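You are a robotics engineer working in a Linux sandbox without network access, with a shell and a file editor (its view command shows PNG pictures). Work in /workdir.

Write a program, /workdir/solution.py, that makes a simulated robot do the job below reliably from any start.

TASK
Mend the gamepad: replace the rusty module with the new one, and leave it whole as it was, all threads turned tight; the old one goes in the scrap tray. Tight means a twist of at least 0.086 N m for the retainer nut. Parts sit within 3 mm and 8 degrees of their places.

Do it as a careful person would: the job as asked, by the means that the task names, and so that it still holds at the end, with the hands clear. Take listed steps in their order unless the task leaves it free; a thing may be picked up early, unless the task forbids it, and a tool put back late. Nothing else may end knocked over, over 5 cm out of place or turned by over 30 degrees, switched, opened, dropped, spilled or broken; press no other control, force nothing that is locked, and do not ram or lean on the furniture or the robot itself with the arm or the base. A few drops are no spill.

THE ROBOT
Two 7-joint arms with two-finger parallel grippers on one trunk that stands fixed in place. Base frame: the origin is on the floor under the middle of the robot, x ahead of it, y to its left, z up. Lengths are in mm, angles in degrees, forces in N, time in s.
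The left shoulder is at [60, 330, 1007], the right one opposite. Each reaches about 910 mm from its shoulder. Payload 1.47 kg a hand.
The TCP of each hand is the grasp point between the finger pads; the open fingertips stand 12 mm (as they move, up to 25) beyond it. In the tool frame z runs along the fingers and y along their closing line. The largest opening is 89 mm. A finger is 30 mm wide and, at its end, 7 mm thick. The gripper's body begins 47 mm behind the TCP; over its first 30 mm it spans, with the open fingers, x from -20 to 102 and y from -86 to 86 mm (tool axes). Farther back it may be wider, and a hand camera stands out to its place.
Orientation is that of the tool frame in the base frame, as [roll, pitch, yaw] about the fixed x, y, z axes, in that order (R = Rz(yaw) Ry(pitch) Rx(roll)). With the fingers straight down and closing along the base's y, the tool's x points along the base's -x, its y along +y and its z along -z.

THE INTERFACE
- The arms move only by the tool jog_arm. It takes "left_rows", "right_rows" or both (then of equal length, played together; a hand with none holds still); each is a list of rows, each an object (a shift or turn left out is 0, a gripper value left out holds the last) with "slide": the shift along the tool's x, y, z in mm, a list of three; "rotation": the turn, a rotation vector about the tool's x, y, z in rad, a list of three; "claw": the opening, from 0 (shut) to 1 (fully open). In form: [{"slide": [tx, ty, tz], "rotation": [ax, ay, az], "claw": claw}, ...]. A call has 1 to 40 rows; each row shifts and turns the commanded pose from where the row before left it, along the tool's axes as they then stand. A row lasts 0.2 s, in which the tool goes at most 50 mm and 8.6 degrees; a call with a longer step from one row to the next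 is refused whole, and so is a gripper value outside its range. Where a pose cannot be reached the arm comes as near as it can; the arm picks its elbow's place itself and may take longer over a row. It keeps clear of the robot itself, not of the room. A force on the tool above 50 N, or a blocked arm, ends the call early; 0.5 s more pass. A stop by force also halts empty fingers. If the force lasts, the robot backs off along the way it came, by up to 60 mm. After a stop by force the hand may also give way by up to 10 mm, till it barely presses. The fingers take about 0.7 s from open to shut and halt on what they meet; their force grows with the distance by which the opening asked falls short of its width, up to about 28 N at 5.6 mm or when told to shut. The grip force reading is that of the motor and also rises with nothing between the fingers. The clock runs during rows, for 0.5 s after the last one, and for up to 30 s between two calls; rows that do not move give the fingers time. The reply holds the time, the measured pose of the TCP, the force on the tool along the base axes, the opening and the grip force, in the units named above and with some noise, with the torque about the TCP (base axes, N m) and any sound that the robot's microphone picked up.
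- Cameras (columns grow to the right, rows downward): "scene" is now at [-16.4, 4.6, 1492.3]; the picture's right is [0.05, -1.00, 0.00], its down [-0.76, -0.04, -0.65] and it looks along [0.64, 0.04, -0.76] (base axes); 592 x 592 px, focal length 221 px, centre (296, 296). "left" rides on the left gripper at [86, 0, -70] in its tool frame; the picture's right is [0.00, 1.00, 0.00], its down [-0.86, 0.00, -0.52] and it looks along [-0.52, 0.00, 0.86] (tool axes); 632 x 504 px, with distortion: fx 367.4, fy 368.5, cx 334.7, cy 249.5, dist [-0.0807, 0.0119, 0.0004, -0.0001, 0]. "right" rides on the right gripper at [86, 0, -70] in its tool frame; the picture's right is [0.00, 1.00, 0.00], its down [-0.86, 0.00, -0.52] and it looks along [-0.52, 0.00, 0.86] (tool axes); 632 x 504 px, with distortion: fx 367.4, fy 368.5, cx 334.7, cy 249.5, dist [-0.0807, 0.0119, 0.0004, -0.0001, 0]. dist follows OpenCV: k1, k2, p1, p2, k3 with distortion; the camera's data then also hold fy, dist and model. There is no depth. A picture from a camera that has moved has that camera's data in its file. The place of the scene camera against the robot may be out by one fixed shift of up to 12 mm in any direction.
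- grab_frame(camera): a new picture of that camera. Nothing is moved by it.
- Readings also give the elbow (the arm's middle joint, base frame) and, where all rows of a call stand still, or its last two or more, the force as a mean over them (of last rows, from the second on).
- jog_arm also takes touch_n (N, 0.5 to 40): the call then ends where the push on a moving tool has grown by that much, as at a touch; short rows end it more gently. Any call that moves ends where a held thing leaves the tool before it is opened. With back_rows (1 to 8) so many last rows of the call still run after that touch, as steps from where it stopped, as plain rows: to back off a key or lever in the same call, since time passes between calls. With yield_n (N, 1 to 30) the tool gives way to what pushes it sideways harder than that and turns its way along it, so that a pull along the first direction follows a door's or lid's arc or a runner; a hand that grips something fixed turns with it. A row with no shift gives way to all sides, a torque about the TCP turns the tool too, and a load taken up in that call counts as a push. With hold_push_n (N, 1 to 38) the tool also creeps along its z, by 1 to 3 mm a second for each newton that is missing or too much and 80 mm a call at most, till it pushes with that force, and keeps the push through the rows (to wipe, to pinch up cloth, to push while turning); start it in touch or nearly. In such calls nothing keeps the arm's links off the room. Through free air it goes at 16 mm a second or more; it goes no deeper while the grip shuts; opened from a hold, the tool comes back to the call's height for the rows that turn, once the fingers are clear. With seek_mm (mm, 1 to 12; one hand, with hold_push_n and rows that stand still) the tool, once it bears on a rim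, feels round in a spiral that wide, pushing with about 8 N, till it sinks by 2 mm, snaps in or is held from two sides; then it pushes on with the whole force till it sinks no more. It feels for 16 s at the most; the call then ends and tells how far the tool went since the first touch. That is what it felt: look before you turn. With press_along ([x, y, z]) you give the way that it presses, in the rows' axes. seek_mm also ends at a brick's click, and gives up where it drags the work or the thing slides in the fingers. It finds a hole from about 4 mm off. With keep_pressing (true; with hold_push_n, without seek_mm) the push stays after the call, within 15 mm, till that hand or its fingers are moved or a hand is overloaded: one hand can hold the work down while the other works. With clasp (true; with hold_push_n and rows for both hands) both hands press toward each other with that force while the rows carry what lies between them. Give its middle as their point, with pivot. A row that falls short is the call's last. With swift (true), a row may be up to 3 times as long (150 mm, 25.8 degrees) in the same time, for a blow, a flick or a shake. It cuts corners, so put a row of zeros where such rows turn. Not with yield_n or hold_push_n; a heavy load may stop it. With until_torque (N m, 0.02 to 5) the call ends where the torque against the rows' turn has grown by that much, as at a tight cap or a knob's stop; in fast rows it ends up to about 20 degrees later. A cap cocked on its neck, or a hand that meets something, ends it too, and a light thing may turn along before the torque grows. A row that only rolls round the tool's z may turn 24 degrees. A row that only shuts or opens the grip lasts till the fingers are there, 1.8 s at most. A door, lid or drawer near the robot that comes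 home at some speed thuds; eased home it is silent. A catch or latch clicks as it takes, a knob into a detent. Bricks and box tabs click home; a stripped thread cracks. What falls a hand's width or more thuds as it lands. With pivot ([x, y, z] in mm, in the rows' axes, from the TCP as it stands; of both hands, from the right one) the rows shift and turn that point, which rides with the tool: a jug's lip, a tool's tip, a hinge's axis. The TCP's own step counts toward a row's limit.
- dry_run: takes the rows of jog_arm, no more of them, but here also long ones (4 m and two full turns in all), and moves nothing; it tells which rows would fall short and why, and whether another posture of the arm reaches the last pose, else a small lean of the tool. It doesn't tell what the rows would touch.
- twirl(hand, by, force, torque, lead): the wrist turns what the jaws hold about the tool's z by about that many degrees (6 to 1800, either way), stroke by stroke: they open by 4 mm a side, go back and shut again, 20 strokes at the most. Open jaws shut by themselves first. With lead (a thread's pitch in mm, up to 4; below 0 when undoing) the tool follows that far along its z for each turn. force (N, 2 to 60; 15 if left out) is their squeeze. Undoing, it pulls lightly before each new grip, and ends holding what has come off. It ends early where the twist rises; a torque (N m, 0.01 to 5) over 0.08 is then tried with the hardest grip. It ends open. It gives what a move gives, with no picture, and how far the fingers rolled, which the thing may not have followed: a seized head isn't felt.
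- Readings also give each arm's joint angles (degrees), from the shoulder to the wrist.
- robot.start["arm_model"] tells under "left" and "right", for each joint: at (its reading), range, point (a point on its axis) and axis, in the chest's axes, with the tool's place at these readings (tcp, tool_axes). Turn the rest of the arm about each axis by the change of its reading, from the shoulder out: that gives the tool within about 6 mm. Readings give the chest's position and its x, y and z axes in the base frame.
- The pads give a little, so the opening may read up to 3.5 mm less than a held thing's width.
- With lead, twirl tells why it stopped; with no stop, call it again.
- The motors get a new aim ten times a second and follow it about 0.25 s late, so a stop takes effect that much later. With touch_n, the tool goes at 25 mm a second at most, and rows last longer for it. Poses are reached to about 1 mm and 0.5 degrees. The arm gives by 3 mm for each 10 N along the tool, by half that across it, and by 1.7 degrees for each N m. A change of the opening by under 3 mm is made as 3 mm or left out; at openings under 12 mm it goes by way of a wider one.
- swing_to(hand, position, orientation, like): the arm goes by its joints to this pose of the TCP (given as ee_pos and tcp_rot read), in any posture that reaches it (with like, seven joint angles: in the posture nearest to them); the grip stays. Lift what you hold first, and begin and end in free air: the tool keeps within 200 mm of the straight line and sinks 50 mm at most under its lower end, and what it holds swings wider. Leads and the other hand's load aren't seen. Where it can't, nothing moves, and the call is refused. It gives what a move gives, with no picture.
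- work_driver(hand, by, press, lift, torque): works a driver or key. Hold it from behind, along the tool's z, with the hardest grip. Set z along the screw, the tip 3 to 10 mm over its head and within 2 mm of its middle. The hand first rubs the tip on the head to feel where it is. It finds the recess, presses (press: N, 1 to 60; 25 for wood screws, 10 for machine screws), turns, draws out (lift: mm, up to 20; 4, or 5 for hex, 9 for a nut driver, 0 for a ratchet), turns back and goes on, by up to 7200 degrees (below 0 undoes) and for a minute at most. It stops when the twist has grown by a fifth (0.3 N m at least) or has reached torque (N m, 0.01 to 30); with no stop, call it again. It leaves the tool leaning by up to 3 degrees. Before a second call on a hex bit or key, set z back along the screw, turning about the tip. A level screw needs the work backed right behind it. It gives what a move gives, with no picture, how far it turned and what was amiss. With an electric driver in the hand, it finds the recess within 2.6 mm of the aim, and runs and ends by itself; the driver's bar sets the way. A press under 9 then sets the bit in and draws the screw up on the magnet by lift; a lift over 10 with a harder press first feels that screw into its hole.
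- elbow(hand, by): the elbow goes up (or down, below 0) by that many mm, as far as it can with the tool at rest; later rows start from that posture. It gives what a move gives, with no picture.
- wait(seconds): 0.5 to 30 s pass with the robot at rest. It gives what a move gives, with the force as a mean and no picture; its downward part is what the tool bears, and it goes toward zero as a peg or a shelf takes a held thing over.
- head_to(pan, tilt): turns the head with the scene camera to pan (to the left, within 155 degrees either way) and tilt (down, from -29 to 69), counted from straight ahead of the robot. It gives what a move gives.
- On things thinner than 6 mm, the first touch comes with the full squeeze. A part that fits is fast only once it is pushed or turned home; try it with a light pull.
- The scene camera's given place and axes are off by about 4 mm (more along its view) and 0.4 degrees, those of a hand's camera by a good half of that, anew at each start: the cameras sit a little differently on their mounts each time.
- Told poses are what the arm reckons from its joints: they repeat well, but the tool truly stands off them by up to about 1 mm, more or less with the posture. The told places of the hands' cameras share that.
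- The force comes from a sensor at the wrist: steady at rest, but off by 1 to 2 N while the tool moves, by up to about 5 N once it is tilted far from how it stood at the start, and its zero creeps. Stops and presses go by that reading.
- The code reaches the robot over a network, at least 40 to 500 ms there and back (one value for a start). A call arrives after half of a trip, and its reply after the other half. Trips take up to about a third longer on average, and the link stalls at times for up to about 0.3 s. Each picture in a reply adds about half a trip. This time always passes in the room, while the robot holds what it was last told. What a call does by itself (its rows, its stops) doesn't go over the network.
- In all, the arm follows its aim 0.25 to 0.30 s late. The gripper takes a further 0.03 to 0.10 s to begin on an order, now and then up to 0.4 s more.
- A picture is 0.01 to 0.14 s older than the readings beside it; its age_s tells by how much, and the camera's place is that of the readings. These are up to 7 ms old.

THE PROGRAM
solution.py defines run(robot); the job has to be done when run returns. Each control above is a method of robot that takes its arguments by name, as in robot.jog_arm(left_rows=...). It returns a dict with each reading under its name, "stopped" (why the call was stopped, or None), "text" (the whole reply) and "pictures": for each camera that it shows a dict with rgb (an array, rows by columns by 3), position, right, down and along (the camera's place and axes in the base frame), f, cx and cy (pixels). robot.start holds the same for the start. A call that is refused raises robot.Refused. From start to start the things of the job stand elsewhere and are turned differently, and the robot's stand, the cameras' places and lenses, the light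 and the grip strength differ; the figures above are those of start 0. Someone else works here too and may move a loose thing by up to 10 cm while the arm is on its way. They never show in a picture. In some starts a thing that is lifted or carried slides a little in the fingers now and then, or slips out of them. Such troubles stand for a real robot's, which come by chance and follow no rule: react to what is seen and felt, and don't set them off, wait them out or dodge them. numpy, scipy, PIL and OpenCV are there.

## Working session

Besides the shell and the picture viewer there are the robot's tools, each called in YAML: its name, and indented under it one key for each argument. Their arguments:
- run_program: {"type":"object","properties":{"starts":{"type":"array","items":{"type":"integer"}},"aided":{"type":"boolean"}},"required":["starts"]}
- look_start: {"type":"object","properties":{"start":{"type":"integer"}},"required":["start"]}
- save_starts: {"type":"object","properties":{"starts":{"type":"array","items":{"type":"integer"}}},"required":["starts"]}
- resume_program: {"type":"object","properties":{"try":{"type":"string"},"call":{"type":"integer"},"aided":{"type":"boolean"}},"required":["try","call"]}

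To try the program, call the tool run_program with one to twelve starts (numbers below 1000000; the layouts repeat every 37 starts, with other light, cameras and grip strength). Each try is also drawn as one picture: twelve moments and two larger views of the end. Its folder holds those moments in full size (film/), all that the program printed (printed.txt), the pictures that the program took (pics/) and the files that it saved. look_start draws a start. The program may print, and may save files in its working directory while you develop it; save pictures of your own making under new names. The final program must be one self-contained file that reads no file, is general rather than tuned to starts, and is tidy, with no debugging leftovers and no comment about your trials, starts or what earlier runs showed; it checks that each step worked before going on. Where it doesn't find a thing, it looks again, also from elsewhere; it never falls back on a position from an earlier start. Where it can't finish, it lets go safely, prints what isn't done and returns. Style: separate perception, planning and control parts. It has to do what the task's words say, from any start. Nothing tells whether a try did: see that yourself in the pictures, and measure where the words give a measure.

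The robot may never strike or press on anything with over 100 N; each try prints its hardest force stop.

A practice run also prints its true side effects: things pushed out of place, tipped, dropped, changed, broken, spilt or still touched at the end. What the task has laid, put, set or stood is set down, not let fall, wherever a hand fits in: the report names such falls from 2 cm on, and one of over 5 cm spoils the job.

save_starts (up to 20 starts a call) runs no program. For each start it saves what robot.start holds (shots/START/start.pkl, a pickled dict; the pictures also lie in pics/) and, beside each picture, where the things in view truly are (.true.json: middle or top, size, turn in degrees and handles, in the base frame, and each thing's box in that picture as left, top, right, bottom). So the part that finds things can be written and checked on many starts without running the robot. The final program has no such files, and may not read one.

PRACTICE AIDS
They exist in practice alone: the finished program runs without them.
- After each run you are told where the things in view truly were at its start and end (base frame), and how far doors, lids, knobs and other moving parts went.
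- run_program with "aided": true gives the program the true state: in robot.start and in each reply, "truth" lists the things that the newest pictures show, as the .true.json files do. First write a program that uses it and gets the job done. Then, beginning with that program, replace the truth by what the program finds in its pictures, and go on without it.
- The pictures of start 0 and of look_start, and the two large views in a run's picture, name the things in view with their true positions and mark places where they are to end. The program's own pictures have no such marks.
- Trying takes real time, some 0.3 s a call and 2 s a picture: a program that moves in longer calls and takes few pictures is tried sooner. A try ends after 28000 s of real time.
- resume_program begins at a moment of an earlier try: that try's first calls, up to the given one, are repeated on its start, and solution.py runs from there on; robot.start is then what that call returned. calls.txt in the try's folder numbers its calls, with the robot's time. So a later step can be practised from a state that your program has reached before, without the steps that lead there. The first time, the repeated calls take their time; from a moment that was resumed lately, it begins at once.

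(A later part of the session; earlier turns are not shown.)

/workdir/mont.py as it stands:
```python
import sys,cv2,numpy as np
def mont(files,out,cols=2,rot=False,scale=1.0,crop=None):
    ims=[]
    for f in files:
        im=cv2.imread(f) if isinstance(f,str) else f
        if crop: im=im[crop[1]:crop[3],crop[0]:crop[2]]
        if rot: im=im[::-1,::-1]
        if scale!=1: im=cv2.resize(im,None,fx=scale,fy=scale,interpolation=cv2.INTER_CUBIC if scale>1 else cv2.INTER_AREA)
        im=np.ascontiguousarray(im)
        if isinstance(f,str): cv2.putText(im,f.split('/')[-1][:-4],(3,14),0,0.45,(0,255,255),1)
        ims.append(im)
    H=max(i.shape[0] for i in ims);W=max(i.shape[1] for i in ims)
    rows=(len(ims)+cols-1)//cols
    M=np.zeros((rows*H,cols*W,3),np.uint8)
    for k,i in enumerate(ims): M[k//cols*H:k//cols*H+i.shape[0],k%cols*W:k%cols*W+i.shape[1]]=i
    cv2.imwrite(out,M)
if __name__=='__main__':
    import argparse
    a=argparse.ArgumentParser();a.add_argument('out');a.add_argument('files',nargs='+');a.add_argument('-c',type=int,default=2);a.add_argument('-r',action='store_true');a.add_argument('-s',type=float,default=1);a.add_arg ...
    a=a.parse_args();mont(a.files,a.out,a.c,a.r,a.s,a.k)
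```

```bash
cd /workdir; cat dev.py; cat w/geo.py; cat w/g4.py; cat w/hands.py; cat solution.py
```

```text
import numpy as np, cv2, json
from scipy.spatial.transform import Rotation as Rot
def Rrpy(r): return Rot.from_euler('xyz',r,degrees=True).as_matrix()
def rpy(R): return Rot.from_matrix(R).as_euler('xyz',degrees=True).tolist()
def Rz(a): return Rot.from_euler('z',a,degrees=True).as_matrix()
def Ry(a): return Rot.from_euler('y',a,degrees=True).as_matrix()
def Rx(a): return Rot.from_euler('x',a,degrees=True).as_matrix()
DOWN=np.diag([-1.,1,-1])
CAMP=np.array([86.,0,-70])
CAMR=np.array([[0,1,0],[-0.8555,0,-0.5178],[-0.5178,0,0.8555]]).T  # columns right, down, along
class Bot:
    def __init__(s,robot):
        s.r=robot; s.last=robot.start; s.n=0
    def pose(s,h):
        return np.array(s.last[h+'_ee_pos'],float),Rrpy(s.last[h+'_tcp_rot'])
    def rows(s,h,p,R,step=40,ang=8,claw=None):
        p0,R0=s.pose(h)
        rv=Rot.from_matrix(R0.T@R).as_rotvec()
        n=int(max(1,np.ceil(np.linalg.norm(p-p0)/step),np.ceil(np.degrees(np.linalg.norm(rv))/ang)))
        out=[];Rc=R0
        for i in range(n):
            row={'slide':(Rc.T@(p-p0)/n).tolist(),'rotation':(rv/n).tolist()}
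            if claw is not None: row['claw']=claw
            out.append(row); Rc=Rc@Rot.from_rotvec(rv/n).as_matrix()
        return out
    def jog(s,h,rows,**k):
        s.last=s.r.jog_arm(**{h+'_rows':rows},**k); return s.last
    def move(s,h,p,R,step=40,ang=8,claw=None,**k):
        rows=s.rows(h,np.array(p,float),R,step,ang,claw)
        for i in range(0,len(rows),40):
            s.jog(h,rows[i:i+40],**k)
            if s.last['stopped']: break
        s.say(h,'move')
        return s.last
    def say(s,h,tag):
        l=s.last
        if tag=='move' and not l['stopped'] and 'heard' not in l['text'] and np.linalg.norm(l[h+'_wrist_force'])<3: return
        print(tag,h,'t',l['t'],'p',l[h+'_ee_pos'],'r',l[h+'_tcp_rot'],'F',l[h+'_wrist_force'],'M',l[h+'_moment'],'w',l[h+'_width'],'gf',l[h+'_gripper_force'],'stop',(l['stopped'] or '')[10:60], [x for x in l['text'].split('\n') if not x.startswith(('stopped in','left_','right_','t:','chest','head','left joints','right joints'))])
    def grip(s,h,mm):
        s.jog(h,[{'claw':float(np.clip(mm/89.,0,1))}]); s.say(h,'grip')
    def pic(s,c):
        r=s.r.grab_frame(camera=c); return r
    def look(s,h,campos,target,up=(0,0,1)):
        a=np.array(target,float)-campos;a/=np.linalg.norm(a)
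        d=np.array(up,float);d=d-a*(d@a);d/=np.linalg.norm(d)
        r=np.cross(d,a)
        R=np.c_[r,d,a]@CAMR.T
        R=Rot.from_matrix(R).as_matrix()
        return np.array(campos,float)-R@CAMP,R
def tool(yaw): return Rz(yaw)@DOWN   # yaw: direction in which the camera looks
def truth(r,name):
    return [t for t in r['truth'] if t['name']==name and 'centre' in t]
def down(b,h,mm,n,step=2.0,**k):
    m=int(np.ceil(abs(mm)/step)); p,R=b.pose(h)
    b.jog(h,[{'slide':(R.T@np.array([0,0,-mm/m])).tolist()}]*m,touch_n=n,**k); b.say(h,'down')
def rest(b,h,s=0.5):
    b.last=b.r.wait(seconds=s); b.say(h,'rest')
PAD=np.array([634,-49,0.]); PY=-58
def W(x,y,z): return PAD+Rz(PY)@np.array([x,y,z])
def tell(r,*names):
    for t in r['truth']:
        if 'centre' in t and t['name'] not in ('leaflet','scrap tray') and (not names or t['name'] in names):
            l=Rz(-PY)@(np.array(t['centre'])-PAD); print('   ',t['name'],t['centre'],'local',l.round(1).tolist(),t['size'],t['yaw'],t['tilt'],t['foot_top_z'])

def lean(az,tilt,roll=0):
    """tool whose wrist lies toward azimuth az, tilt from the vertical; roll 0: camera underneath"""
    return Rz(az+180)@Ry(-tilt)@DOWN@Rz(roll)
def both(b,tag):
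    b.say('left',tag); b.say('right',tag)

def hold(b,x,y,z,az,tilt=45,n=30,roll=0):
    RL=lean(az,tilt,roll)
    L=W(x,y,z)-RL@np.array([15*np.cos(np.radians(roll)),-5.5*np.sin(np.radians(roll)),25.])
    b.move('left',L+[0,0,40],RL,claw=0); print(b.last['left_joint angles'])
    b.move('left',L+[0,0,8],RL)
    down(b,'left',25,5,1.5)
    b.jog('left',[{}]*5,hold_push_n=n,keep_pressing=True,press_along=(RL.T@np.array([-.33,.18,-.93])).tolist()); b.say('left','press')
def pull(b,h,n=14):
    p0,R0=b.pose(h); 
    for i in range(n):
        b.jog(h,[{'slide':[0,0,-1.5]}]*2); l=b.last
        print('  pull',l[h+'_ee_pos'],l[h+'_wrist_force'],l['left_ee_pos'],l['left_wrist_force'],l['stopped'], 'heard' in l['text'])
        if 'heard' in l['text'] or l[h+'_ee_pos'][2]>p0[2]+10: break
def park(b,h,xy,ztcp,R,w=36):
    p,R0=b.pose(h); b.move(h,[p[0],p[1],max(p[2],880)],R0)
    b.move(h,[xy[0],xy[1],880],R); b.move(h,[xy[0],xy[1],ztcp+6],R); down(b,h,15,2,1); b.grip(h,w); b.move(h,[xy[0],xy[1],860],R)
def stroke(b,h,deg,w_open,dz=0,**k):
    n=int(np.ceil(abs(deg)/23)); a=np.radians(deg)/n
    b.jog(h,[{'claw':0}]+[{'rotation':[0,0,a],'slide':[0,0,dz/n]}]*n+[{}],**k)
def back(b,h,deg,w_open):
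    n=int(np.ceil(abs(deg)/23)); a=np.radians(deg)/n
    b.jog(h,[{'claw':w_open/89}]+[{'rotation':[0,0,-a]}]*n)
# parametric models, to measure the parts from the pictures
import sys,json,glob; sys.path.insert(0,'/workdir')
for f in('a_head','b_shapes','c_see'): exec(open(f'/workdir/src/{f}.py').read())
from mont import mont
def load(f,around=()):
    d=json.load(open(f[:-4]+'.json')); d['rgb']=cv2.imread(f)[:,:,::-1]; v=View(d,around); v.name=f; return v
def P(r,n): return glob.glob(f'/workdir/runs/{r:03d}_start*/pics/{n:03d}_right.png')[0]
def rounded(pts,n=6):
    out=[]; m=len(pts)
    for i,(x,y,r) in enumerate(pts):
        p=np.array([x,y]); a=unit(np.array(pts[i-1][:2])-p); b=unit(np.array(pts[(i+1)%m][:2])-p)
        if r==0: out.append(p); continue
        for t in np.linspace(0,1,n): out.append((1-t)**2*(p+a*r)+2*t*(1-t)*p+t*t*(p+b*r))
    return np.array(out)
def overlay(v,things,scale=3,margin=15,size=None):
    px=np.vstack([v.project(carry(T,s.corners)) for s,T in things]); lo=np.clip(px.min(0)-margin,0,[600,480]).astype(int); hi=np.clip(px.max(0)+margin,lo+20,[632,504]).astype(int)
    if size: scale=size/max(hi-lo)
    im=cv2.resize((255*(v.rgb[lo[1]:hi[1],lo[0]:hi[0],::-1]/255)**.75).astype(np.uint8),None,fx=scale,fy=scale,interpolation=cv2.INTER_CUBIC)
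    keep=v.around
    for k,(s,T) in enumerate(things):
        v.around=keep+[t for j,t in enumerate(things) if j!=k]
        e=Edges(v,s,T)
        if not len(e): continue
        e.seek(T,2); ok=e.agreeing(T)
        for p,o in zip(v.project(carry(T,e.points)),ok): cv2.circle(im,tuple(np.round(((p-lo+.5)*scale-.5)*16).astype(int).tolist()),18,(0,255,255) if o else (0,0,255),-1,cv2.LINE_AA,4)
    v.around=keep
    return np.ascontiguousarray(im[::-1,::-1])
def tune(build,par,free,data,err,fit_err=False,reaches=(5,3,2,2)):
    """data: list of (views, pose); par dict; geometry moves with the parameters (linearised by nearest point)"""
    data=[[v,T] for v,T in data]; err=np.array(err,float)
    for reach in reaches:
        for vs,T in data:
            for v in vs: v.mount(err)
        S=build(par); D=[]
        for k in free:
            S2=build({**par,k:par[k]+1e-5}); assert len(S2.points)==len(S.points),k; D.append((S2.points-S.points)/1e-5)
        D=np.array(D).reshape(len(free),len(S.points),3); from scipy.spatial import cKDTree; tree=cKDTree(S.points); sets=[]
        for i,(vs,T) in enumerate(data):
            for v in vs:
                e=Edges(v,S,T)
                if len(e): e.seek(T,reach); e.base=e.points.copy(); e.D=D[:,tree.query(e.points)[1]]; sets.append((i,e))
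        n=len(free)
        def res(x):
            r=[]
            for i,e in sets:
                e.points=e.base+np.tensordot(x[:n],e.D,1); e.view.mount(err+x[n:n+6]*fit_err)
                r.append(e.misses(nudged(data[i][1],x[n+6+3*i:n+9+3*i]))*e.weights)
            return np.concatenate(r+[x*.1])
        s=least_squares(res,np.zeros(n+6+3*len(data)),loss='cauchy',f_scale=reach/4); x=s.x; res(x)
        for i,d in enumerate(data): d[1]=nudged(d[1],x[n+6+3*i:n+9+3*i])
        par={**par,**{k:par[k]+x[j] for j,k in enumerate(free)}}; err=err+x[n:n+6]*fit_err
    print({k:round(float(par[k]),2) for k in free},'err',err.round(2).tolist())
    for i,e in sets: T=data[i][1]; ok=e.agreeing(T); print('  ',e.view.name[14:17],e.view.name[-13:-10],len(e),round(ok.mean(),2),'rms',np.sqrt((e.misses(T)[ok]**2).mean()).round(2),'own fit',(refine([e.view],build(par),T,3,(2,))[0][:2,3]-T[:2,3]).round(2),T[:3,3].round(1),round(yaw_of(T),2))
    return par,err,data
from geo import *
_,err=json.load(open('shell.json'))
HALF=np.array([(31,-11),(35,-11.5),(38,-13),(41,-16.5),(52.5,-37.3),(55.5,-41.6),(59,-44.1),(63,-45.5),(67.5,-45.5),(72,-44.3),(75.7,-42.1),(79.4,-38.9),(82.3,-34.4),(83.4,-29),(82.5,-20),(75.9,25.5),(74.9,31),(73.2,35.9),(70,40.6),(65.8,44.1),(61,46.2),(55,47)])
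def pieces(inset=0):
    o=np.vstack([HALF,HALF[::-1]*[-1,1]]); t=np.roll(o,-1,0)-o; t/=np.linalg.norm(t,axis=1)[:,None]; t+=np.roll(t,1,0); t/=np.linalg.norm(t,axis=1)[:,None]
    h=(o-inset*np.c_[t[:,1],-t[:,0]])[:len(HALF)]; mir=lambda a:a[::-1]*[-1,1]
    mid=np.vstack([h[:1],h[-1:],mir(h[-1:]),mir(h[:1])]); fil=np.vstack([h[:2],h[-1:]]); fil2=np.vstack([h[1:3],h[-1:]]); fil3=np.vstack([h[2:4],h[-1:]])
    return [mid]+[f(a) for a in(h[3:],fil,fil2,fil3) for f in(lambda a:a,mir)]
def module(p,x,y,z,rust=False):
    c='rust' if rust else 'green'; T=flat(x,y,z)
    S=[prism(box(p['mw'],p['mw']),0,p['mh'],'unsure' if rust else 'mirror','rust' if rust else 'steel',pose=T),patch(disc(p['md']),p['mh'],c,T),prism(disc(p['sr']),p['mh'],p['s1'],'black',pose=T),prism(disc(p['sr']),p['s1'],40,'black',taper=.5,pose=T)]
    S+=[patch(box(p['pw'],p['ph'],0,p['pz']),p['mw'],c,T@frame(axes=spin('z',a)@spin('x',90))) for a in(0,90,180,270)]
    return S
def body(p,bar=True,nut=True,left=True):
    S=[prism(o,p['b0'],p['b1'],'black') for o in pieces(p['in'])]+[prism(box(p['px'],p['py'],0,p['pc']),p['b1'],p['pt'],'unsure','board')]
    S+=[prism(box(12,2.5,s*45,46),4,12,'unsure') for s in(1,-1)]
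    S+=[prism(box(30,1,0,42),14,p['rib'],'black'),prism(box(14,1,0,-6.5),14,p['rib'],'black')]
    S+=[prism(disc(3,-55,28),14,52,'unsure'),prism(disc(3.6,0,9),14,27,'unsure'),prism(disc(2.6,0,9),27,40,'unsure')]
    S+=module(p,30,p['my'],14)+(module(p,-30,p['my'],14,True) if left else [])
    S+=[prism(box(p['wl'],p['wt'],0,p['wo']),14,p['wh'],'grey',pose=flat(s*30,p['my'],0,a)) for s in(1,-1) for a in(0,90,180,270)]
    if bar: S+=[prism(box(p['bl'],p['bw'],0,p['my']),28,p['bt'],'unsure','steel')]
    if nut: S+=[prism(disc(p['nr'],0,p['my']),32,p['nh'],'unsure','brass'),patch(disc(2.6,0,p['my']),p['nh'],'unsure')]
    return Shape(S,2.1237)
par={'in':2.,'b0':3.,'b1':11.,'px':62,'py':22,'pc':17,'pt':14.2,'rib':17,'mw':10,'mh':14,'md':7.5,'sr':2.5,'s1':37.5,'pw':6,'ph':3.5,'pz':7.5,'my':9,'wl':9,'wt':1.2,'wo':11.6,'wh':17.5,'bl':41,'bw':9,'bt':32,'nr':8.5,'nh':42}
if __name__=='__main__':
    vs=[load(P(12,n)) for n in(112,114,117,120)]
    par,err,data=tune(body,par,['in','b0','b1','px','py','pc','pt','sr','s1','bl','bw','bt','nr','nh','pw','ph','pz'],[(vs,flat(634.3,-49.3,740,-59))],err,False,(6,4,3,2,2))
    ims=[overlay(v,[(body(par),data[0][1])],size=630) for v in vs]
    b2=lambda p:body(p,False,False); vs=[load(P(16,219)),load(P(16,227))]
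    par,err,data=tune(b2,par,['mw','mh','md','wl','wt','wo','wh','my'],[(vs,flat(634.3,-49.3,740,-59))],err,False,(6,4,3,2,2))
    ims+=[overlay(vs[0],[(b2(par),data[0][1])],size=630)]
    b3=lambda p:body(p,False,False,False); vs=[load(P(17,233))]
    par,err,data=tune(b3,par,['wl','wt','wo','wh'],[(vs,data[0][1])],err,False,(6,4,3,2,2))
    ims+=[overlay(vs[0],[(b3(par),data[0][1])],size=630)]
    mont(ims,'/workdir/v/a.png',3)
import sys; sys.path.insert(0,'/workdir')
import numpy as np
from dev import Rz,Ry,Rx,DOWN,lean,tool
from scipy.optimize import differential_evolution
from scipy.spatial import ConvexHull
def tip(w): return np.interp(w,[0,10,20,30,40,55,70,88.8],[24.9,25.4,25.7,25.4,24.6,22.6,19.2,12.7])
def boxes(w):
    t=tip(w); B=[]
    def box(x0,x1,y0,y1,z0,z1): B.append((np.array([x0+x1,y0+y1,z0+z1])/2,np.abs([x1-x0,y1-y0,z1-z0])/2,np.eye(3)))
    for s in(1,-1):
        box(-15.5,15.5,s*w/2,s*(w/2+6.5),t-42,t); box(-10,10,s*w/2,s*(w/2+13),t-42,t-7)
        a=np.array([0,s*(w/2+9),t-43]); b=np.array([0,s*(w/2+48),t-69]); d=b-a; L=np.linalg.norm(d); d/=L
        B.append(((a+b)/2,np.array([13,L/2+3,7]),np.c_[[1,0,0],d,np.cross([1,0,0],d)]))
        box(-13,13,0,s*(w/2+14),-45,t-40)
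    box(-25,30,-50,50,-80,-43); box(-33,35,-50,50,-120,-80); box(-38,38,-50,50,-190,-120); box(-58,-33,-20,20,-120,-82)
    box(74,110,-13,13,-97,-65); box(36,80,-5,5,-124,-88); box(-40,40,-40,40,-280,-190)
    return B
def samples(B,d=7):
    P=[]
    for c,h,R in B:
        ax=[np.linspace(-k,k,max(2,int(2*k/(d if c[2]>-60 else 2*d))+1)) for k in h]
        G=np.stack(np.meshgrid(*ax),-1).reshape(-1,3); G=G[(np.abs(np.abs(G)-h)<1e-6).sum(1)>=2]
        P.append(G@R.T+c)
    return np.vstack(P)
class Hand:
    def __init__(s,w):
        s.B=boxes(w); s.P=samples(s.B); s.C=np.array([b[0] for b in s.B]); s.H=np.array([b[1] for b in s.B]); s.R=np.array([b[2] for b in s.B]); s.t=tip(w)
    def sd(s,Q):
        q=np.abs(np.einsum('bnj,bjk->bnk',Q[None]-s.C[:,None],s.R))-s.H[:,None]
        return (np.linalg.norm(np.maximum(q,0),axis=2)+np.minimum(q.max(2),0)).min()
def gap(A,pa,Ra,B,pb,Rb): return min(A.sd((B.P@Rb.T+pb-pa)@Ra),B.sd((A.P@Ra.T+pa-pb)@Rb))
def cyl(x,y,r,z0,z1):
    a=np.linspace(0,2*np.pi,12,endpoint=False); return np.array([[x+r*np.cos(k),y+r*np.sin(k),z] for k in a for z in(z0,z1)])
OUT=np.array([(0,46),(60,46),(70,41),(75,30),(83,-28),(81,-38),(72,-45),(62,-45),(55,-39),(40,-15),(33,-11),(0,-11)],float); OUT=np.vstack([OUT,OUT[::-1]*[-1,1]])
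import cv2
def inside(p): return cv2.pointPolygonTest(OUT.astype(np.float32),(float(p[0]),float(p[1])),True)
EQ=ConvexHull(OUT).equations.copy(); EQ[:,2]+=4
def pmax(h,p,H=36,W=3.3):
    # largest pull before the pad tips
    d=lambda q:-(EQ[:,:2]@np.array(q)+EQ[:,2])
    return min(H+W,((H*d(h)+W*d((0,8)))/np.maximum(d(p),1e-3)).min())
OBS=dict(capL=cyl(-30,9,11,786,803),capR=cyl(30,9,11,786,803),cross=cyl(-55,28,12,786,796),stL=cyl(-30,9,2.5,786,794),stR=cyl(30,9,2.5,786,794),post=cyl(-55,28,3,786,792),
  btn=np.vstack([cyl(55,28,13,786,789),cyl(12,32,4,786,787),cyl(-12,32,4,786,787)]))
H0=Hand(0)
def holder(x,y,az,tilt,roll,z=786):
    R=lean(az,tilt,roll); C=np.array([[a*15.5,b*6.5,H0.t] for a in(1,-1) for b in(1,-1)])@R.T
    low=C[C[:,2]<C[:,2].min()+.3]; p=np.array([x,y,z])-low.mean(0); return p,R,low+p
def ev(v,az,task,roll,detail=False):
    x,y,tilt,yaw=v[:4]; part,zt,W,obs,yaws=task
    p,R,low=holder(x,y,az,tilt,roll)
    if yaws is not None: yaw=yaws[int(yaw)%len(yaws)]
    Rw=tool(yaw); pw=np.array([*part,zt])
    g=gap(H0,p,R,W,pw,Rw); O=np.vstack([OBS[k] for k in obs]); go=H0.sd((O-p)@R); gw=W.sd((np.vstack([OBS[k] for k in obs if np.abs(OBS[k].mean(0)[:2]-part).max()>5 and k!='btn'])-pw)@Rw)
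    gt=(H0.P@R.T+p)[:,2].min()-760 if roll==0 else 99
    ins=inside((x,y)); P=max(pmax((low[0]*k+low[-1]*(1-k))[:2],part) for k in(.15,.5,.85))
    if detail: return np.round([x,y,tilt,yaw,g,go,gw,ins,P],1).tolist()
    return -min(g,go+3,gw+5,ins+2,gt,(P-26)*2+6)
if __name__=='__main__':
    W30=Hand(30)
    T={'capL(all on)':((-30,9),814,W30,['capL','capR','cross','btn'],None),
       'capL(R off)':((-30,9),814,W30,['capL','stR','cross','btn'],None),
       'capR(all on)':((30,9),814,W30,['capL','capR','cross','btn'],None),
       'capR(L off)':((30,9),814,W30,['stL','capR','cross','btn'],None),
       'cross':((-55,28),813,W30,['stL','stR','cross','btn'],[0,45,90,135,180,225,270,315])}
    for name in list(T)[int(sys.argv[1])::2]:
        for az in (210,240,270,300):
            for roll in (90,-90):
                r=differential_evolution(ev,[(-75,75),(-40,45),(40,62),(0,360)],args=(az,T[name],roll),popsize=8,maxiter=22,seed=1,polish=False,tol=0)
                print(name,az,roll,round(-r.fun,1),ev(r.x,az,T[name],roll,True),flush=True)
import sys,pickle; sys.path.insert(0,'/workdir')
import dev
from dev import *
def run(robot):
    b=Bot(robot); h='right'; log=[]
    S=np.array([450,-200,950.])
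    b.move(h,S,tool(0))
    for up in ((0,0,1),(0,0,-1),(1,0,0),(-1,0,0)):
        p,RR=b.look('left',S+[0,330,100],S+[0,0,100],up=up)
        try:
            b.last=robot.swing_to(hand='left',position=p.tolist(),orientation=rpy(RR)); print(b.last['text']); break
        except robot.Refused as e: print('refused',e)
    for yaw in(0,-90,-180):
        b.move(h,S,tool(yaw))
        for w in (0,30,60,89):
            if yaw==-180 and w: continue
            b.grip(h,w); r=b.pic('left'); log.append(dict(tag='photo',w=w,pose=b.pose(h),q=b.last['right_joint angles']))
    b.move('left',b.pose('left')[0]+[0,100,120],b.pose('left')[1]); b.pic('left')
    b.move(h,S+[0,0,0],tool(-90)); b.pic('left')
    pickle.dump(log,open('exp2.pkl','wb'))
    # views of the whole pad
    b.last=robot.swing_to(hand='left',position=robot.start['left_ee_pos'],orientation=robot.start['left_tcp_rot'],like=robot.start['left_joint angles']); print(b.last['text'])
    for yaw in (-58,-148,-238,-328):
        for z,back in((830,0),(880,-40)):
            b.move(h,np.array([634,-49,z])+Rz(yaw)@[back,0,0]+Rz(yaw)@[25,0,0],tool(yaw),claw=1); b.jog(h,[{}]); b.pic(h)
```

```bash
cd /workdir; cat w/g1.py w/g2.py w/g3.py; cat w/ik.py kin.py; cat mont.py; ls shots/0 shots/0/pics; cat shots/0/pics/000_right.true.json | head -c 3500
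```

```text
from geo import *
def outline(p):
    half=[(p['x3'],p['y3'],p['r3']),(p['x2'],p['y2'],p['r2']),(p['x1'],p['y1'],p['r1']),(p['x0'],p['y0'],p['r0'])]
    return rounded(half+[(-x,y,r) for x,y,r in half[::-1]])
def pieces(p):
    o=outline(p); n=6
    right=o[n-1:4*n]; mir=lambda a:a[::-1]*[-1,1]
    mid=np.vstack([o[:1],o[3*n:5*n],o[-1:]])
    return [mid,right,mir(right)]
def shell(p,caps=True):
    S=[prism(o,p['zl'],46,'teal') for o in pieces(p)]+[prism(o*.995,0,p['zl'],'unsure' if 0 else 'black') for o in pieces(p)]
    S+=[prism(disc(p['br'],p['bx']+a*p['bd'],p['by']+b*p['bd']),46,46+p['bh'],'cream') for a,b in((1,0),(-1,0),(0,1),(0,-1))]
    S+=[prism(box(p['sw'],p['sl'],s*p['sx'],p['sy']),46,46+p['sh'],'black') for s in(1,-1)]
    if caps:
        for s in(1,-1): S+=[prism(disc(p['cr'],s*30,p['cy']),46+p['c0'],46+p['c0']+1.5,'black'),prism(disc(5.5,s*30,p['cy']),46.5,60,'black'),prism(disc(p['hr'],s*30,p['cy']),p['h0'],p['h1'],'black')]
        S+=[prism(box(a,b,p['kx'],p['ky']),46.3,p['kh'],'grey') for a,b in((p['kl'],p['kw']),(p['kw'],p['kl']))]
    return Shape(S,2.1237)
par=dict(x0=72,y0=46,r0=18,x1=85,y1=-42,r1=13,x2=58,y2=-48,r2=12,x3=38,y3=-11.5,r3=6,zl=14,br=4,bx=55,by=27.5,bd=9,bh=1.5,sw=3.8,sl=1.8,sx=12,sy=32,sh=.8,cr=11,cy=9,c0=.3,hr=9.5,h0=59,h1=63,kx=-55,ky=28,kh=56,kl=11.5,kw=4)
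if __name__=='__main__':
    vs=[load(P(19,n)) for n in(37,41,45,48,52,55,59,62)]+[load(P(5,n)) for n in(3,6,8,10,13,16)]
    T=flat(634,-49,740,-58)
    par,err,data=tune(shell,par,['x0','y0','r0','x1','y1','r1','x2','y2','r2','x3','y3','r3','zl','br','bx','by','bd','bh','sw','sl','sx','sy','sh','cr','c0','hr','h0','h1','kx','ky','kh','kl','kw'],[(vs,T)],np.zeros(6),True,(8,6,4,3,2,2))
    json.dump((par,err.tolist()),open('shell.json','w'))
    mont([overlay(v,[(shell(par),data[0][1])],size=630) for v in vs[:9]],'/workdir/v/a.png',3)
from geo import *
par,err=json.load(open('shell.json'))
vs=[load(P(19,n)).mount(np.array(err)) for n in(37,41,45,48,52,55,59,62)]+[load(P(5,n)).mount(np.array(err)) for n in(3,16)]+[load(P(12,77)).mount(np.array(err))][:0]
T=flat(634.3,-48.6,740,-57.89)
o=np.array([(0,-11),(20,-11),(30,-11),(34,-11.2),(37,-12),(40,-14),(42,-17),(47,-26),(53,-37),(56,-41.5),(59,-44),(63,-45.5),(68,-45.5),(72,-44.5),(76,-42.5),(79.5,-39),(82,-34.5),(83,-29),(82,-20),(79,3),(76,25),(75,31),(73.5,36),(70.5,41),(66,44.5),(61,46.3),(55,47),(40,47),(0,47)],float)
t=np.gradient(o,axis=0); n=np.c_[t[:,1],-t[:,0]]; n/=np.linalg.norm(n,axis=1)[:,None]
out=[]
for p,k in zip(o,n):
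    d=[]
    for s in(1,-1):
        for v in vs:
            q=carry(T,np.r_[p*[s,1],46]); nn=T[:3,:3]@np.r_[k*[s,1],0]
            if nn@(v.eye-q)>-8: continue
            off=np.arange(-4,4,.05); px=v.project(q+off[:,None]*nn)
            if not v.holds(px).all(): continue
            c=v.sample(px[None])[0]; f=ndimage.gaussian_filter1d(c@MIXES[PAINT['wood'],PAINT['teal']],8,order=1)
            if f.max()>.015: d.append(off[f.argmax()])
    print(p,len(d),np.round(np.percentile(d,[25,50,75]),2) if d else None); out.append(p+k*np.median(d))
print(np.round(out,1).tolist())
from geo import *
par,err=json.load(open('shell.json'))
def ortho(v,T,z,hx,hy,res,c=(0,0)):
    X,Y=np.meshgrid(np.arange(-hx,hx+1e-6,res)+c[0],np.arange(hy,-hy-1e-6,-res)+c[1]); im=v.sample(v.project(carry(T,np.stack([X,Y,0*X+z],-1))))
    im=np.ascontiguousarray((255*(im/255)**.6).astype(np.uint8)[:,:,::-1])
    for x in range(-90,91,10):
        for y in range(-60,61,10): cv2.drawMarker(im,(int(round((x-c[0]+hx)/res)),int(round((hy-y+c[1])/res))),(0,255,255) if x and y else (0,0,255),0,5,1)
    return im
T=flat(634.3,-49.3,740,-59)
mont([ortho(load(P(r,n)).mount(np.array(err)),T,14,94,60,.2) for r,n in((12,114),(12,117),(12,120),(16,219),(17,233),(16,196))],'/workdir/v/a.png',2)
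import sys,pickle; sys.path.insert(0,'/workdir')
from dev import *; from kin import Kin
st=pickle.load(open('/workdir/shots/0/start.pkl','rb'))
K={h:Kin(st['arm_model'][h]) for h in('left','right')}
def ik(k,p,R,q,pref=None):
    q=q.copy()
    for i in range(120):
        t,Rc,J,P=k.fk(q); e=np.r_[(p-t)/200,Rot.from_matrix(R@Rc.T).as_rotvec()]; J=J.copy(); J[:3]/=200
        if np.linalg.norm(e)>.3: e*=.3/np.linalg.norm(e)
        Ji=J.T@np.linalg.inv(J@J.T+1e-3*np.eye(6)); dq=Ji@e
        if pref is not None and i<100: dq+=(np.eye(7)-Ji@J)@(pref-q)*.1
        q=np.clip(q+dq,k.lim[:,0],k.lim[:,1])
    t,Rc,J,P=k.fk(q); return q,np.linalg.norm(p-t)+200*np.linalg.norm(Rot.from_matrix(R@Rc.T).as_rotvec()),P
if __name__=='__main__':
    np.set_printoptions(suppress=True,linewidth=200)
    pref=np.radians([-10,10,-20,100,0,20,0])
    for p in([600,-120,810],[520,-150,810],[650,-180,810]):
      for az,tilt,roll in((185,60,90),(185,60,-90),(150,76,180),(150,63,0),(205,60,90),(185,45,90)):
        best=None
        for s in range(6):
            q0=pref+np.r_[0,0,0,0,[-1.2,0,1.2][s%3],0,[-1.5,1.5][s//3]]
            q,e,P=ik(K['left'],np.array(p,float),lean(az,tilt,roll),q0,np.r_[pref[:4],q0[4],pref[5],q0[6]])
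            if e<1 and (best is None or abs(q[4])<abs(best[0][4])): best=(q,P)
        print(p,az,tilt,roll,best and (np.degrees(best[0]).round(),best[1][3].round(),best[1][5].round()))
import numpy as np
from scipy.spatial.transform import Rotation as Rot
class Kin:
    def __init__(s,m,chest=(0,0,1007.)):
        s.q0=np.radians(m['at']); s.P=np.array(m['point'])+chest; s.A=np.array(m['axis']); s.A/=np.linalg.norm(s.A,axis=1)[:,None]
        s.t=np.array(m['tcp'])+chest; s.R=np.array(m['tool_axes']).T; s.lim=np.radians(m['range'])
    def fk(s,q):
        R=np.eye(3);t=np.zeros(3);P=[];A=[]
        for i in range(7):
            p=R@s.P[i]+t;a=R@s.A[i];P.append(p);A.append(a)
            D=Rot.from_rotvec(a*(q[i]-s.q0[i])).as_matrix(); R=D@R; t=D@(t-p)+p
        P=np.array(P);A=np.array(A);tcp=R@s.t+t
        return tcp,R@s.R,np.r_[np.cross(A,tcp-P).T,A.T],P
import sys,cv2,numpy as np
def mont(files,out,cols=2,rot=False,scale=1.0,crop=None):
    ims=[]
    for f in files:
        im=cv2.imread(f) if isinstance(f,str) else f
        if crop: im=im[crop[1]:crop[3],crop[0]:crop[2]]
        if rot: im=im[::-1,::-1]
        if scale!=1: im=cv2.resize(im,None,fx=scale,fy=scale,interpolation=cv2.INTER_CUBIC if scale>1 else cv2.INTER_AREA)
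        im=np.ascontiguousarray(im)
        if isinstance(f,str): cv2.putText(im,f.split('/')[-1][:-4],(3,14),0,0.45,(0,255,255),1)
        ims.append(im)
    H=max(i.shape[0] for i in ims);W=max(i.shape[1] for i in ims)
    rows=(len(ims)+cols-1)//cols
    M=np.zeros((rows*H,cols*W,3),np.uint8)
    for k,i in enumerate(ims): M[k//cols*H:k//cols*H+i.shape[0],k%cols*W:k%cols*W+i.shape[1]]=i
    cv2.imwrite(out,M)
if __name__=='__main__':
    import argparse
    a=argparse.ArgumentParser();a.add_argument('out');a.add_argument('files',nargs='+');a.add_argument('-c',type=int,default=2);a.add_argument('-r',action='store_true');a.add_argument('-s',type=float,default=1);a.add_argument('-k',type=int,nargs=4)
    a=a.parse_args();mont(a.files,a.out,a.c,a.r,a.s,a.k)
shots/0:
pics
start.pkl

shots/0/pics:
000_left.json
000_left.png
000_left.true.json
000_right.json
000_right.png
000_right.true.json
000_scene.json
000_scene.png
000_scene.true.json
{"time_s": 0.0, "things": [{"name": "gamepad body", "centre": [634.0, -49.0, 766.0], "size": [166.0, 94.0, 52.0], "yaw": -58.0, "tilt": 0, "foot_top_z": [740.0, 792.0], "box": [358, 247, 485, 311]}, {"name": "module", "centre": [783.0, -92.0, 750.0], "size": [20.0, 20.0, 40.0], "yaw": -171.0, "tilt": 90, "foot_top_z": [740.0, 760.0], "box": [379, 372, 395, 397]}, {"name": "top shell", "centre": [634.0, -49.0, 770.0], "size": [166.0, 94.0, 32.0], "yaw": -58.0, "tilt": 0, "foot_top_z": [754.0, 786.0], "box": [358, 251, 507, 365]}, {"name": "direction cross", "centre": [629.0, 13.0, 791.0], "size": [23.0, 23.0, 10.0], "yaw": -58.0, "tilt": 0, "foot_top_z": [786.0, 796.0]}, {"name": "thumb cap", "centre": [626.0, -19.0, 795.0], "size": [22.0, 22.0, 17.0], "yaw": -58.0, "tilt": 0, "foot_top_z": [786.0, 803.0], "box": [454, 309, 477, 333]}, {"name":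 "thumb cap", "centre": [658.0, -70.0, 795.0], "size": [22.0, 22.0, 17.0], "yaw": -58.0, "tilt": 0, "foot_top_z": [786.0, 803.0], "box": [407, 331, 428, 354]}, {"name": "scrap tray", "top": [503.0, 95.0, 744.0], "size": [100.0, 70.0], "yaw": -124.0}, {"name": "scrap tray", "centre": [503.0, 95.0, 751.0], "size": [110.0, 80.0, 22.0], "yaw": -124.0, "tilt": 0, "foot_top_z": [740.0, 762.0], "box": [516, 147, 639, 259]}, {"name": "leaflet", "centre": [727.0, 197.0, 873.0], "size": [420.0, 193.0, 265.0], "yaw": -45.0, "tilt": 0, "foot_top_z": [740.0, 1005.0], "box": [430, 234, 680, 508]}]}
```

View /workdir/start0/pics/000_scene.png

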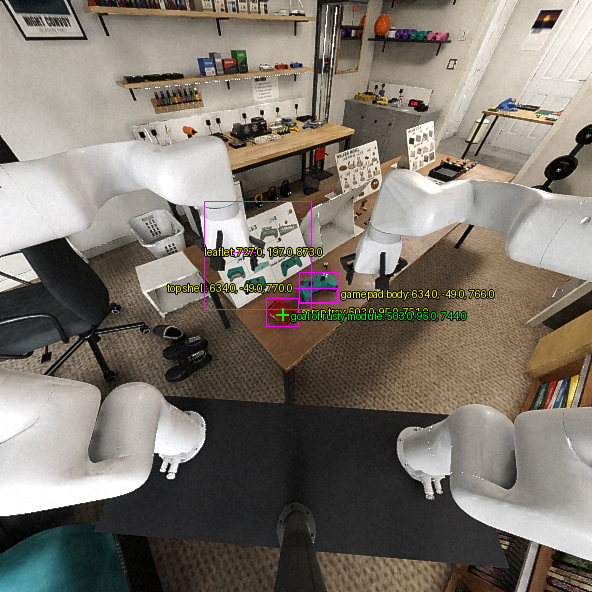

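View /workdir/start0/pics/000_right.png

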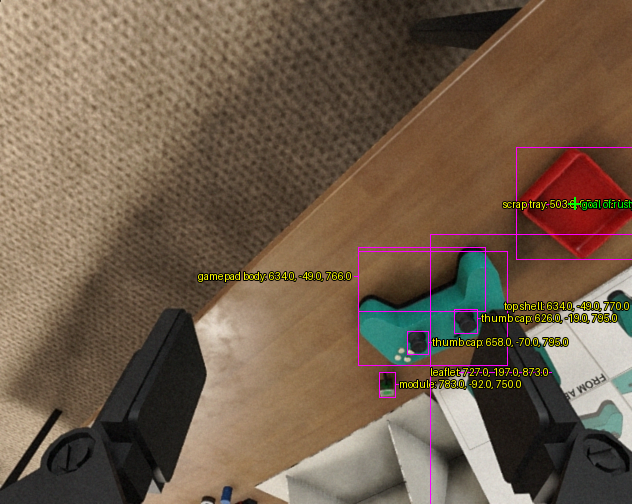

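```bash
cd /workdir; cat lay.py; python3 mont.py v/a.png $(for i in 1 2 3 4 5 6 7 8 9 10 11 12; do echo shots/$i/pics/000_right.png; done) -c 4 -r -s 0.7; ls runs/016_start0/pics runs/017_start0/pics runs/012_start0/pics runs/005_start0/pics| tr '\n' ' '
```

```text
import json,glob,pickle
for s in range(37):
    T={}
    for f in glob.glob(f'shots/{s}/pics/*.true.json'):
        for t in json.load(open(f))['things']:
            if 'centre' in t: T.setdefault(t['name'],set()).add((tuple(t['centre']),t['yaw'],t['tilt']))
    d=pickle.load(open(f'shots/{s}/start.pkl','rb'))
    print(s, ' | '.join(f"{k}:{[ (tuple(int(a) for a in c),int(y),tl) for c,y,tl in v]}" for k,v in sorted(T.items()) if k not in('top shell','direction cross','thumb cap')))
runs/005_start0/pics: 000_left.json 000_left.png 000_right.json 000_right.png 000_scene.json 000_scene.png 003_right.json 003_right.png 006_right.json 006_right.png 008_right.json 008_right.png 010_right.json 010_right.png 013_right.json 013_right.png 016_right.json 016_right.png 018_right.json 018_right.png 021_right.json 021_right.png  runs/012_start0/pics: 077_right.json 077_right.png 096_right.json 096_right.png 102_right.json 102_right.png 112_right.json 112_right.png 114_right.json 114_right.png 117_right.json 117_right.png 120_right.json 120_right.png  runs/016_start0/pics: 192_right.json 192_right.png 196_right.json 196_right.png 204_right.json 204_right.png 210_right.json 210_right.png 219_right.json 219_right.png 227_right.json 227_right.png  runs/017_start0/pics: 228_right.json 228_right.png 233_right.json 233_right.png 242_left.json 242_left.png 260_left.json 260_left.png 279_left.json 279_left.png 298_left.json 298_left.png 
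```

View /workdir/v/a.png

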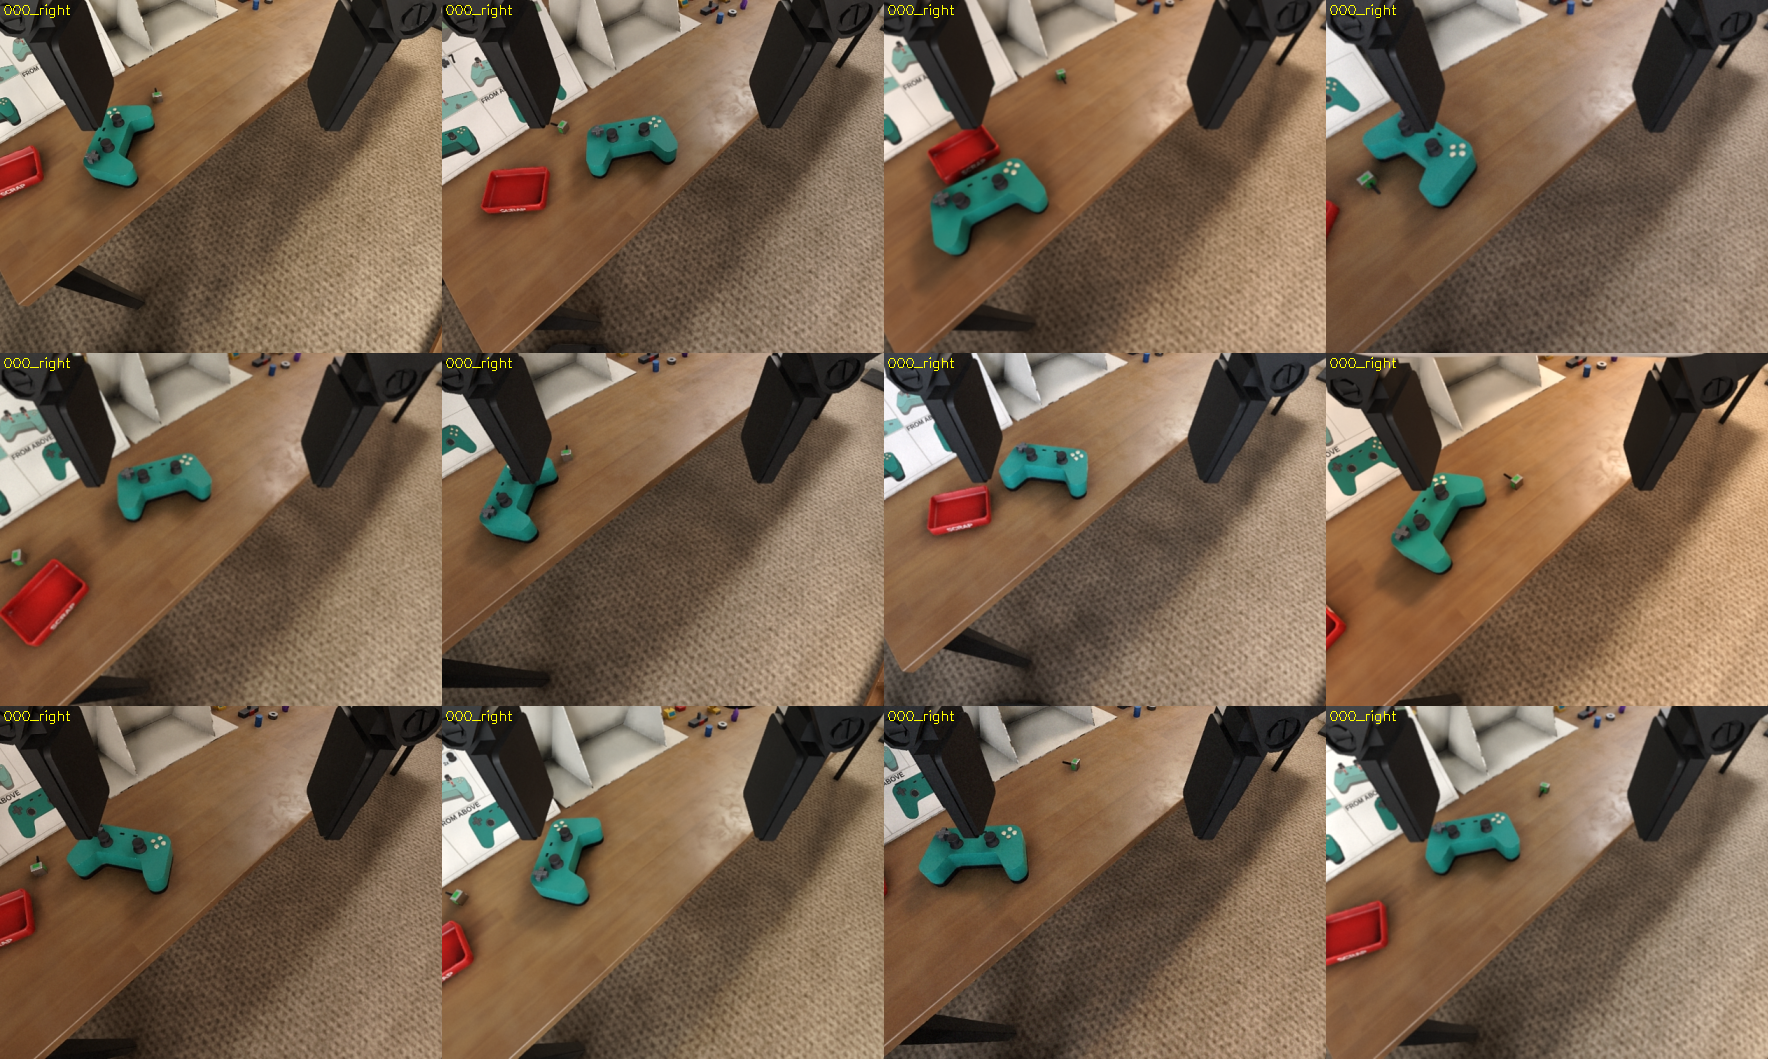

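```bash
cd /workdir; python3 lay.py | cut -c1-330; python3 mont.py v/a.png runs/012_start0/pics/{077,102,114,120}_right.png runs/016_start0/pics/{192,204,219,227}_right.png runs/017_start0/pics/233_right.png -c 3 -r
```

```text
0 gamepad body:[((634, -49, 766), -58, 0)] | leaflet:[((727, 197, 873), -45, 0)] | module:[((783, -92, 750), -171, 90)] | scrap tray:[((503, 95, 751), -124, 0)]
1 gamepad body:[((626, -64, 766), -7, 0)] | module:[((780, -112, 750), 16, 90)] | scrap tray:[((566, 147, 751), -62, 0)]
2 gamepad body:[((590, -236, 766), -76, 0)] | leaflet:[((692, 91, 873), -45, 0)] | module:[((657, -79, 750), 68, 90)] | scrap tray:[((503, -31, 751), -85, 0)]
3 gamepad body:[((522, 7, 766), -59, 0)] | leaflet:[((763, 233, 873), -45, 0)] | module:[((839, -87, 750), -156, 90)] | scrap tray:[((633, 81, 751), -51, 0)]
4 gamepad body:[((699, -158, 766), -127, 0)] | leaflet:[((763, 162, 873), -45, 0)] | module:[((653, -87, 750), -131, 90)] | scrap tray:[((570, -2, 751), 176, 0)]
5 gamepad body:[((637, -144, 766), -70, 0)] | leaflet:[((692, 162, 873), -45, 0)] | module:[((492, 103, 750), 108, 90)] | scrap tray:[((424, 19, 751), -34, 0)]
6 gamepad body:[((701, -125, 766), -5, 0)] | module:[((839, -182, 750), 11, 90)] | scrap tray:[((538, 109, 751), 176, 0)]
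7 gamepad body:[((664, -160, 766), -99, 0)] | leaflet:[((763, 162, 873), -45, 0)] | module:[((738, -16, 750), 170, 90)] | scrap tray:[((579, -1, 751), -76, 0)]
8 gamepad body:[((640, -158, 766), -18, 0)] | leaflet:[((727, 127, 873), -45, 0)] | module:[((739, -266, 750), 50, 90)] | scrap tray:[((467, 23, 751), 57, 0)]
9 gamepad body:[((607, -133, 766), -103, 0)] | leaflet:[((692, 162, 873), -45, 0)] | module:[((605, 30, 750), 26, 90)] | scrap tray:[((491, 61, 751), -64, 0)]
10 gamepad body:[((630, -106, 766), -5, 0)] | leaflet:[((692, 162, 873), -45, 0)] | module:[((560, 99, 750), 72, 90)] | scrap tray:[((445, 91, 751), -51, 0)]
11 gamepad body:[((599, -63, 766), -87, 0)] | leaflet:[((727, 197, 873), -45, 0)] | module:[((877, -203, 750), 70, 90)] | scrap tray:[((538, 158, 751), -56, 0)]
12 gamepad body:[((654, -77, 766), -76, 0)] | leaflet:[((727, 197, 873), -45, 0)] | module:[((818, -212, 750), 157, 90)] | scrap tray:[((478, 108, 751), -70, 0)]
13 gamepad body:[((684, -199, 766), -64, 0)] | leaflet:[((727, 197, 873), -45, 0)] | module:[((793, -87, 750), -32, 90)] | scrap tray:[((558, 63, 751), 37, 0)]
14 gamepad body:[((653, -159, 766), -43, 0)] | leaflet:[((692, 162, 873), -45, 0)] | module:[((444, -82, 750), -29, 90)] | scrap tray:[((488, 71, 751), 56, 0)]
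15 gamepad body:[((513, 38, 766), -35, 0)] | leaflet:[((692, 162, 873), -45, 0)] | module:[((729, -188, 750), -130, 90)] | scrap tray:[((612, -126, 751), -32, 0)]
16 flanged bearing:[((433, 370, 748), 180, 0), ((495, 370, 748), 180, 0)] | gamepad body:[((541, -127, 766), -59, 0)] | leaflet:[((425, 104, 873), 0, 0)] | module:[((734, -53, 750), 81, 90)] | pulley sheave:[((490, 285, 749), 180, 0), ((395, 285, 749), 180, 0)] | scrap tray:[((379, -163, 751), 9, 0)]
17 gamepad body:[((625, 5, 766), -16, 0)] | leaflet:[((727, 197, 873), -45, 0)] | module:[((744, -139, 750), 174, 90)] | scrap tray:[((523, 172, 751), -37, 0)]
18 gamepad body:[((618, -82, 766), -46, 0)] | leaflet:[((727, 197, 873), -45, 0)] | module:[((812, -82, 750), -16, 90)] | scrap tray:[((514, 145, 751), -58, 0)]
19 gamepad body:[((578, 20, 766), -41, 0)] | leaflet:[((763, 233, 873), -45, 0)] | module:[((670, 76, 750), -43, 90)] | scrap tray:[((588, 174, 751), -42, 0)]
20 gamepad body:[((700, -124, 766), 4, 0)] | leaflet:[((763, 233, 873), -45, 0)] | module:[((716, 49, 750), -110, 90)] | scrap tray:[((489, 88, 751), 69, 0)]
21 gamepad body:[((668, 15, 766), -90, 0)] | module:[((848, -215, 750), -138, 90)] | scrap tray:[((609, 215, 751), -50, 0)]
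22 gamepad body:[((694, -86, 766), -51, 0)] | leaflet:[((727, 197, 873), -45, 0)] | module:[((618, 78, 750), 120, 90)] | scrap tray:[((496, 54, 751), -163, 0)]
23 gamepad body:[((669, -225, 766), -19, 0)] | leaflet:[((727, 56, 873), -45, 0)] | module:[((617, -349, 750), 41, 90)] | scrap tray:[((541, -78, 751), 100, 0)]
24 gamepad body:[((689, 47, 766), -103, 0)] | module:[((804, -62, 750), -74, 90)] | scrap tray:[((556, 237, 751), -41, 0)]
25 gamepad body:[((572, -214, 766), -47, 0)] | leaflet:[((692, 91, 873), -45, 0)] | module:[((601, -123, 750), 146, 90)] | scrap tray:[((505, 15, 751), -151, 0)]
26 flanged bearing:[((583, 520, 748), 180, 0), ((645, 520, 748), 180, 0)] | gamepad body:[((693, 12, 766), 7, 0)] | leaflet:[((575, 254, 873), 0, 0)] | module:[((554, 15, 750), -136, 90)] | pulley sheave:[((545, 435, 749), 180, 0)] | scrap tray:[((432, -22, 751), -9, 0)]
27 gamepad body:[((681, -96, 766), -1, 0)] | leaflet:[((575, 254, 873), 0, 0)] | module:[((643, 21, 750), 170, 90)] | pulley sheave:[((545, 435, 749), 180, 0)] | scrap tray:[((537, 59, 751), -61, 0)]
28 gamepad body:[((563, -122, 766), -37, 0)] | leaflet:[((727, 197, 873), -45, 0)] | module:[((543, 59, 750), -61, 90)] | scrap tray:[((473, 132, 751), -40, 0)]
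29 gamepad body:[((602, -3, 766), -82, 0)] | leaflet:[((727, 197, 873), -45, 0)] | module:[((729, -202, 750), -32, 90)] | scrap tray:[((489, 165, 751), -49, 0)]
30 gamepad body:[((659, -173, 766), -2, 0)] | leaflet:[((692, 162, 873), -45, 0)] | module:[((638, -22, 750), -126, 90)] | scrap tray:[((529, 33, 751), -58, 0)]
31 gamepad body:[((648, -168, 766), 8, 0)] | leaflet:[((763, 91, 873), -45, 0)] | module:[((841, -353, 750), 21, 90)] | scrap tray:[((510, -4, 751), -74, 0)]
32 gamepad body:[((633, 14, 766), -78, 0)] | leaflet:[((763, 233, 873), -45, 0)] | module:[((805, -86, 750), 60, 90)] | scrap tray:[((524, 164, 751), -35, 0)]
33 gamepad body:[((635, -121, 766), -79, 0)] | leaflet:[((727, 197, 873), -45, 0)] | module:[((702, 12, 750), -33, 90)] | scrap tray:[((530, 36, 751), 115, 0)]
34 flanged bearing:[((433, 370, 748), 180, 0), ((495, 370, 748), 180, 0)] | gamepad body:[((545, -138, 766), 2, 0)] | knurled nut:[((490, 445, 747), -180, 0)] | leaflet:[((425, 104, 873), 0, 0), ((860, 106, 873), 180, 0)] | module:[((709, -53, 750), -76, 90)] | pulley sheave:[((490, 285, 749), 180, 0), ((395, 285, 749), 180, 0)]
35 gamepad body:[((706, -159, 766), -76, 0)] | leaflet:[((833, 162, 873), -45, 0)] | module:[((874, -193, 750), 12, 90)] | scrap tray:[((606, 112, 751), -71, 0)]
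36 gamepad body:[((649, -238, 766), -53, 0)] | leaflet:[((727, 56, 873), -45, 0)] | module:[((822, -354, 750), 84, 90)] | scrap tray:[((578, -48, 751), -63, 0)]
```

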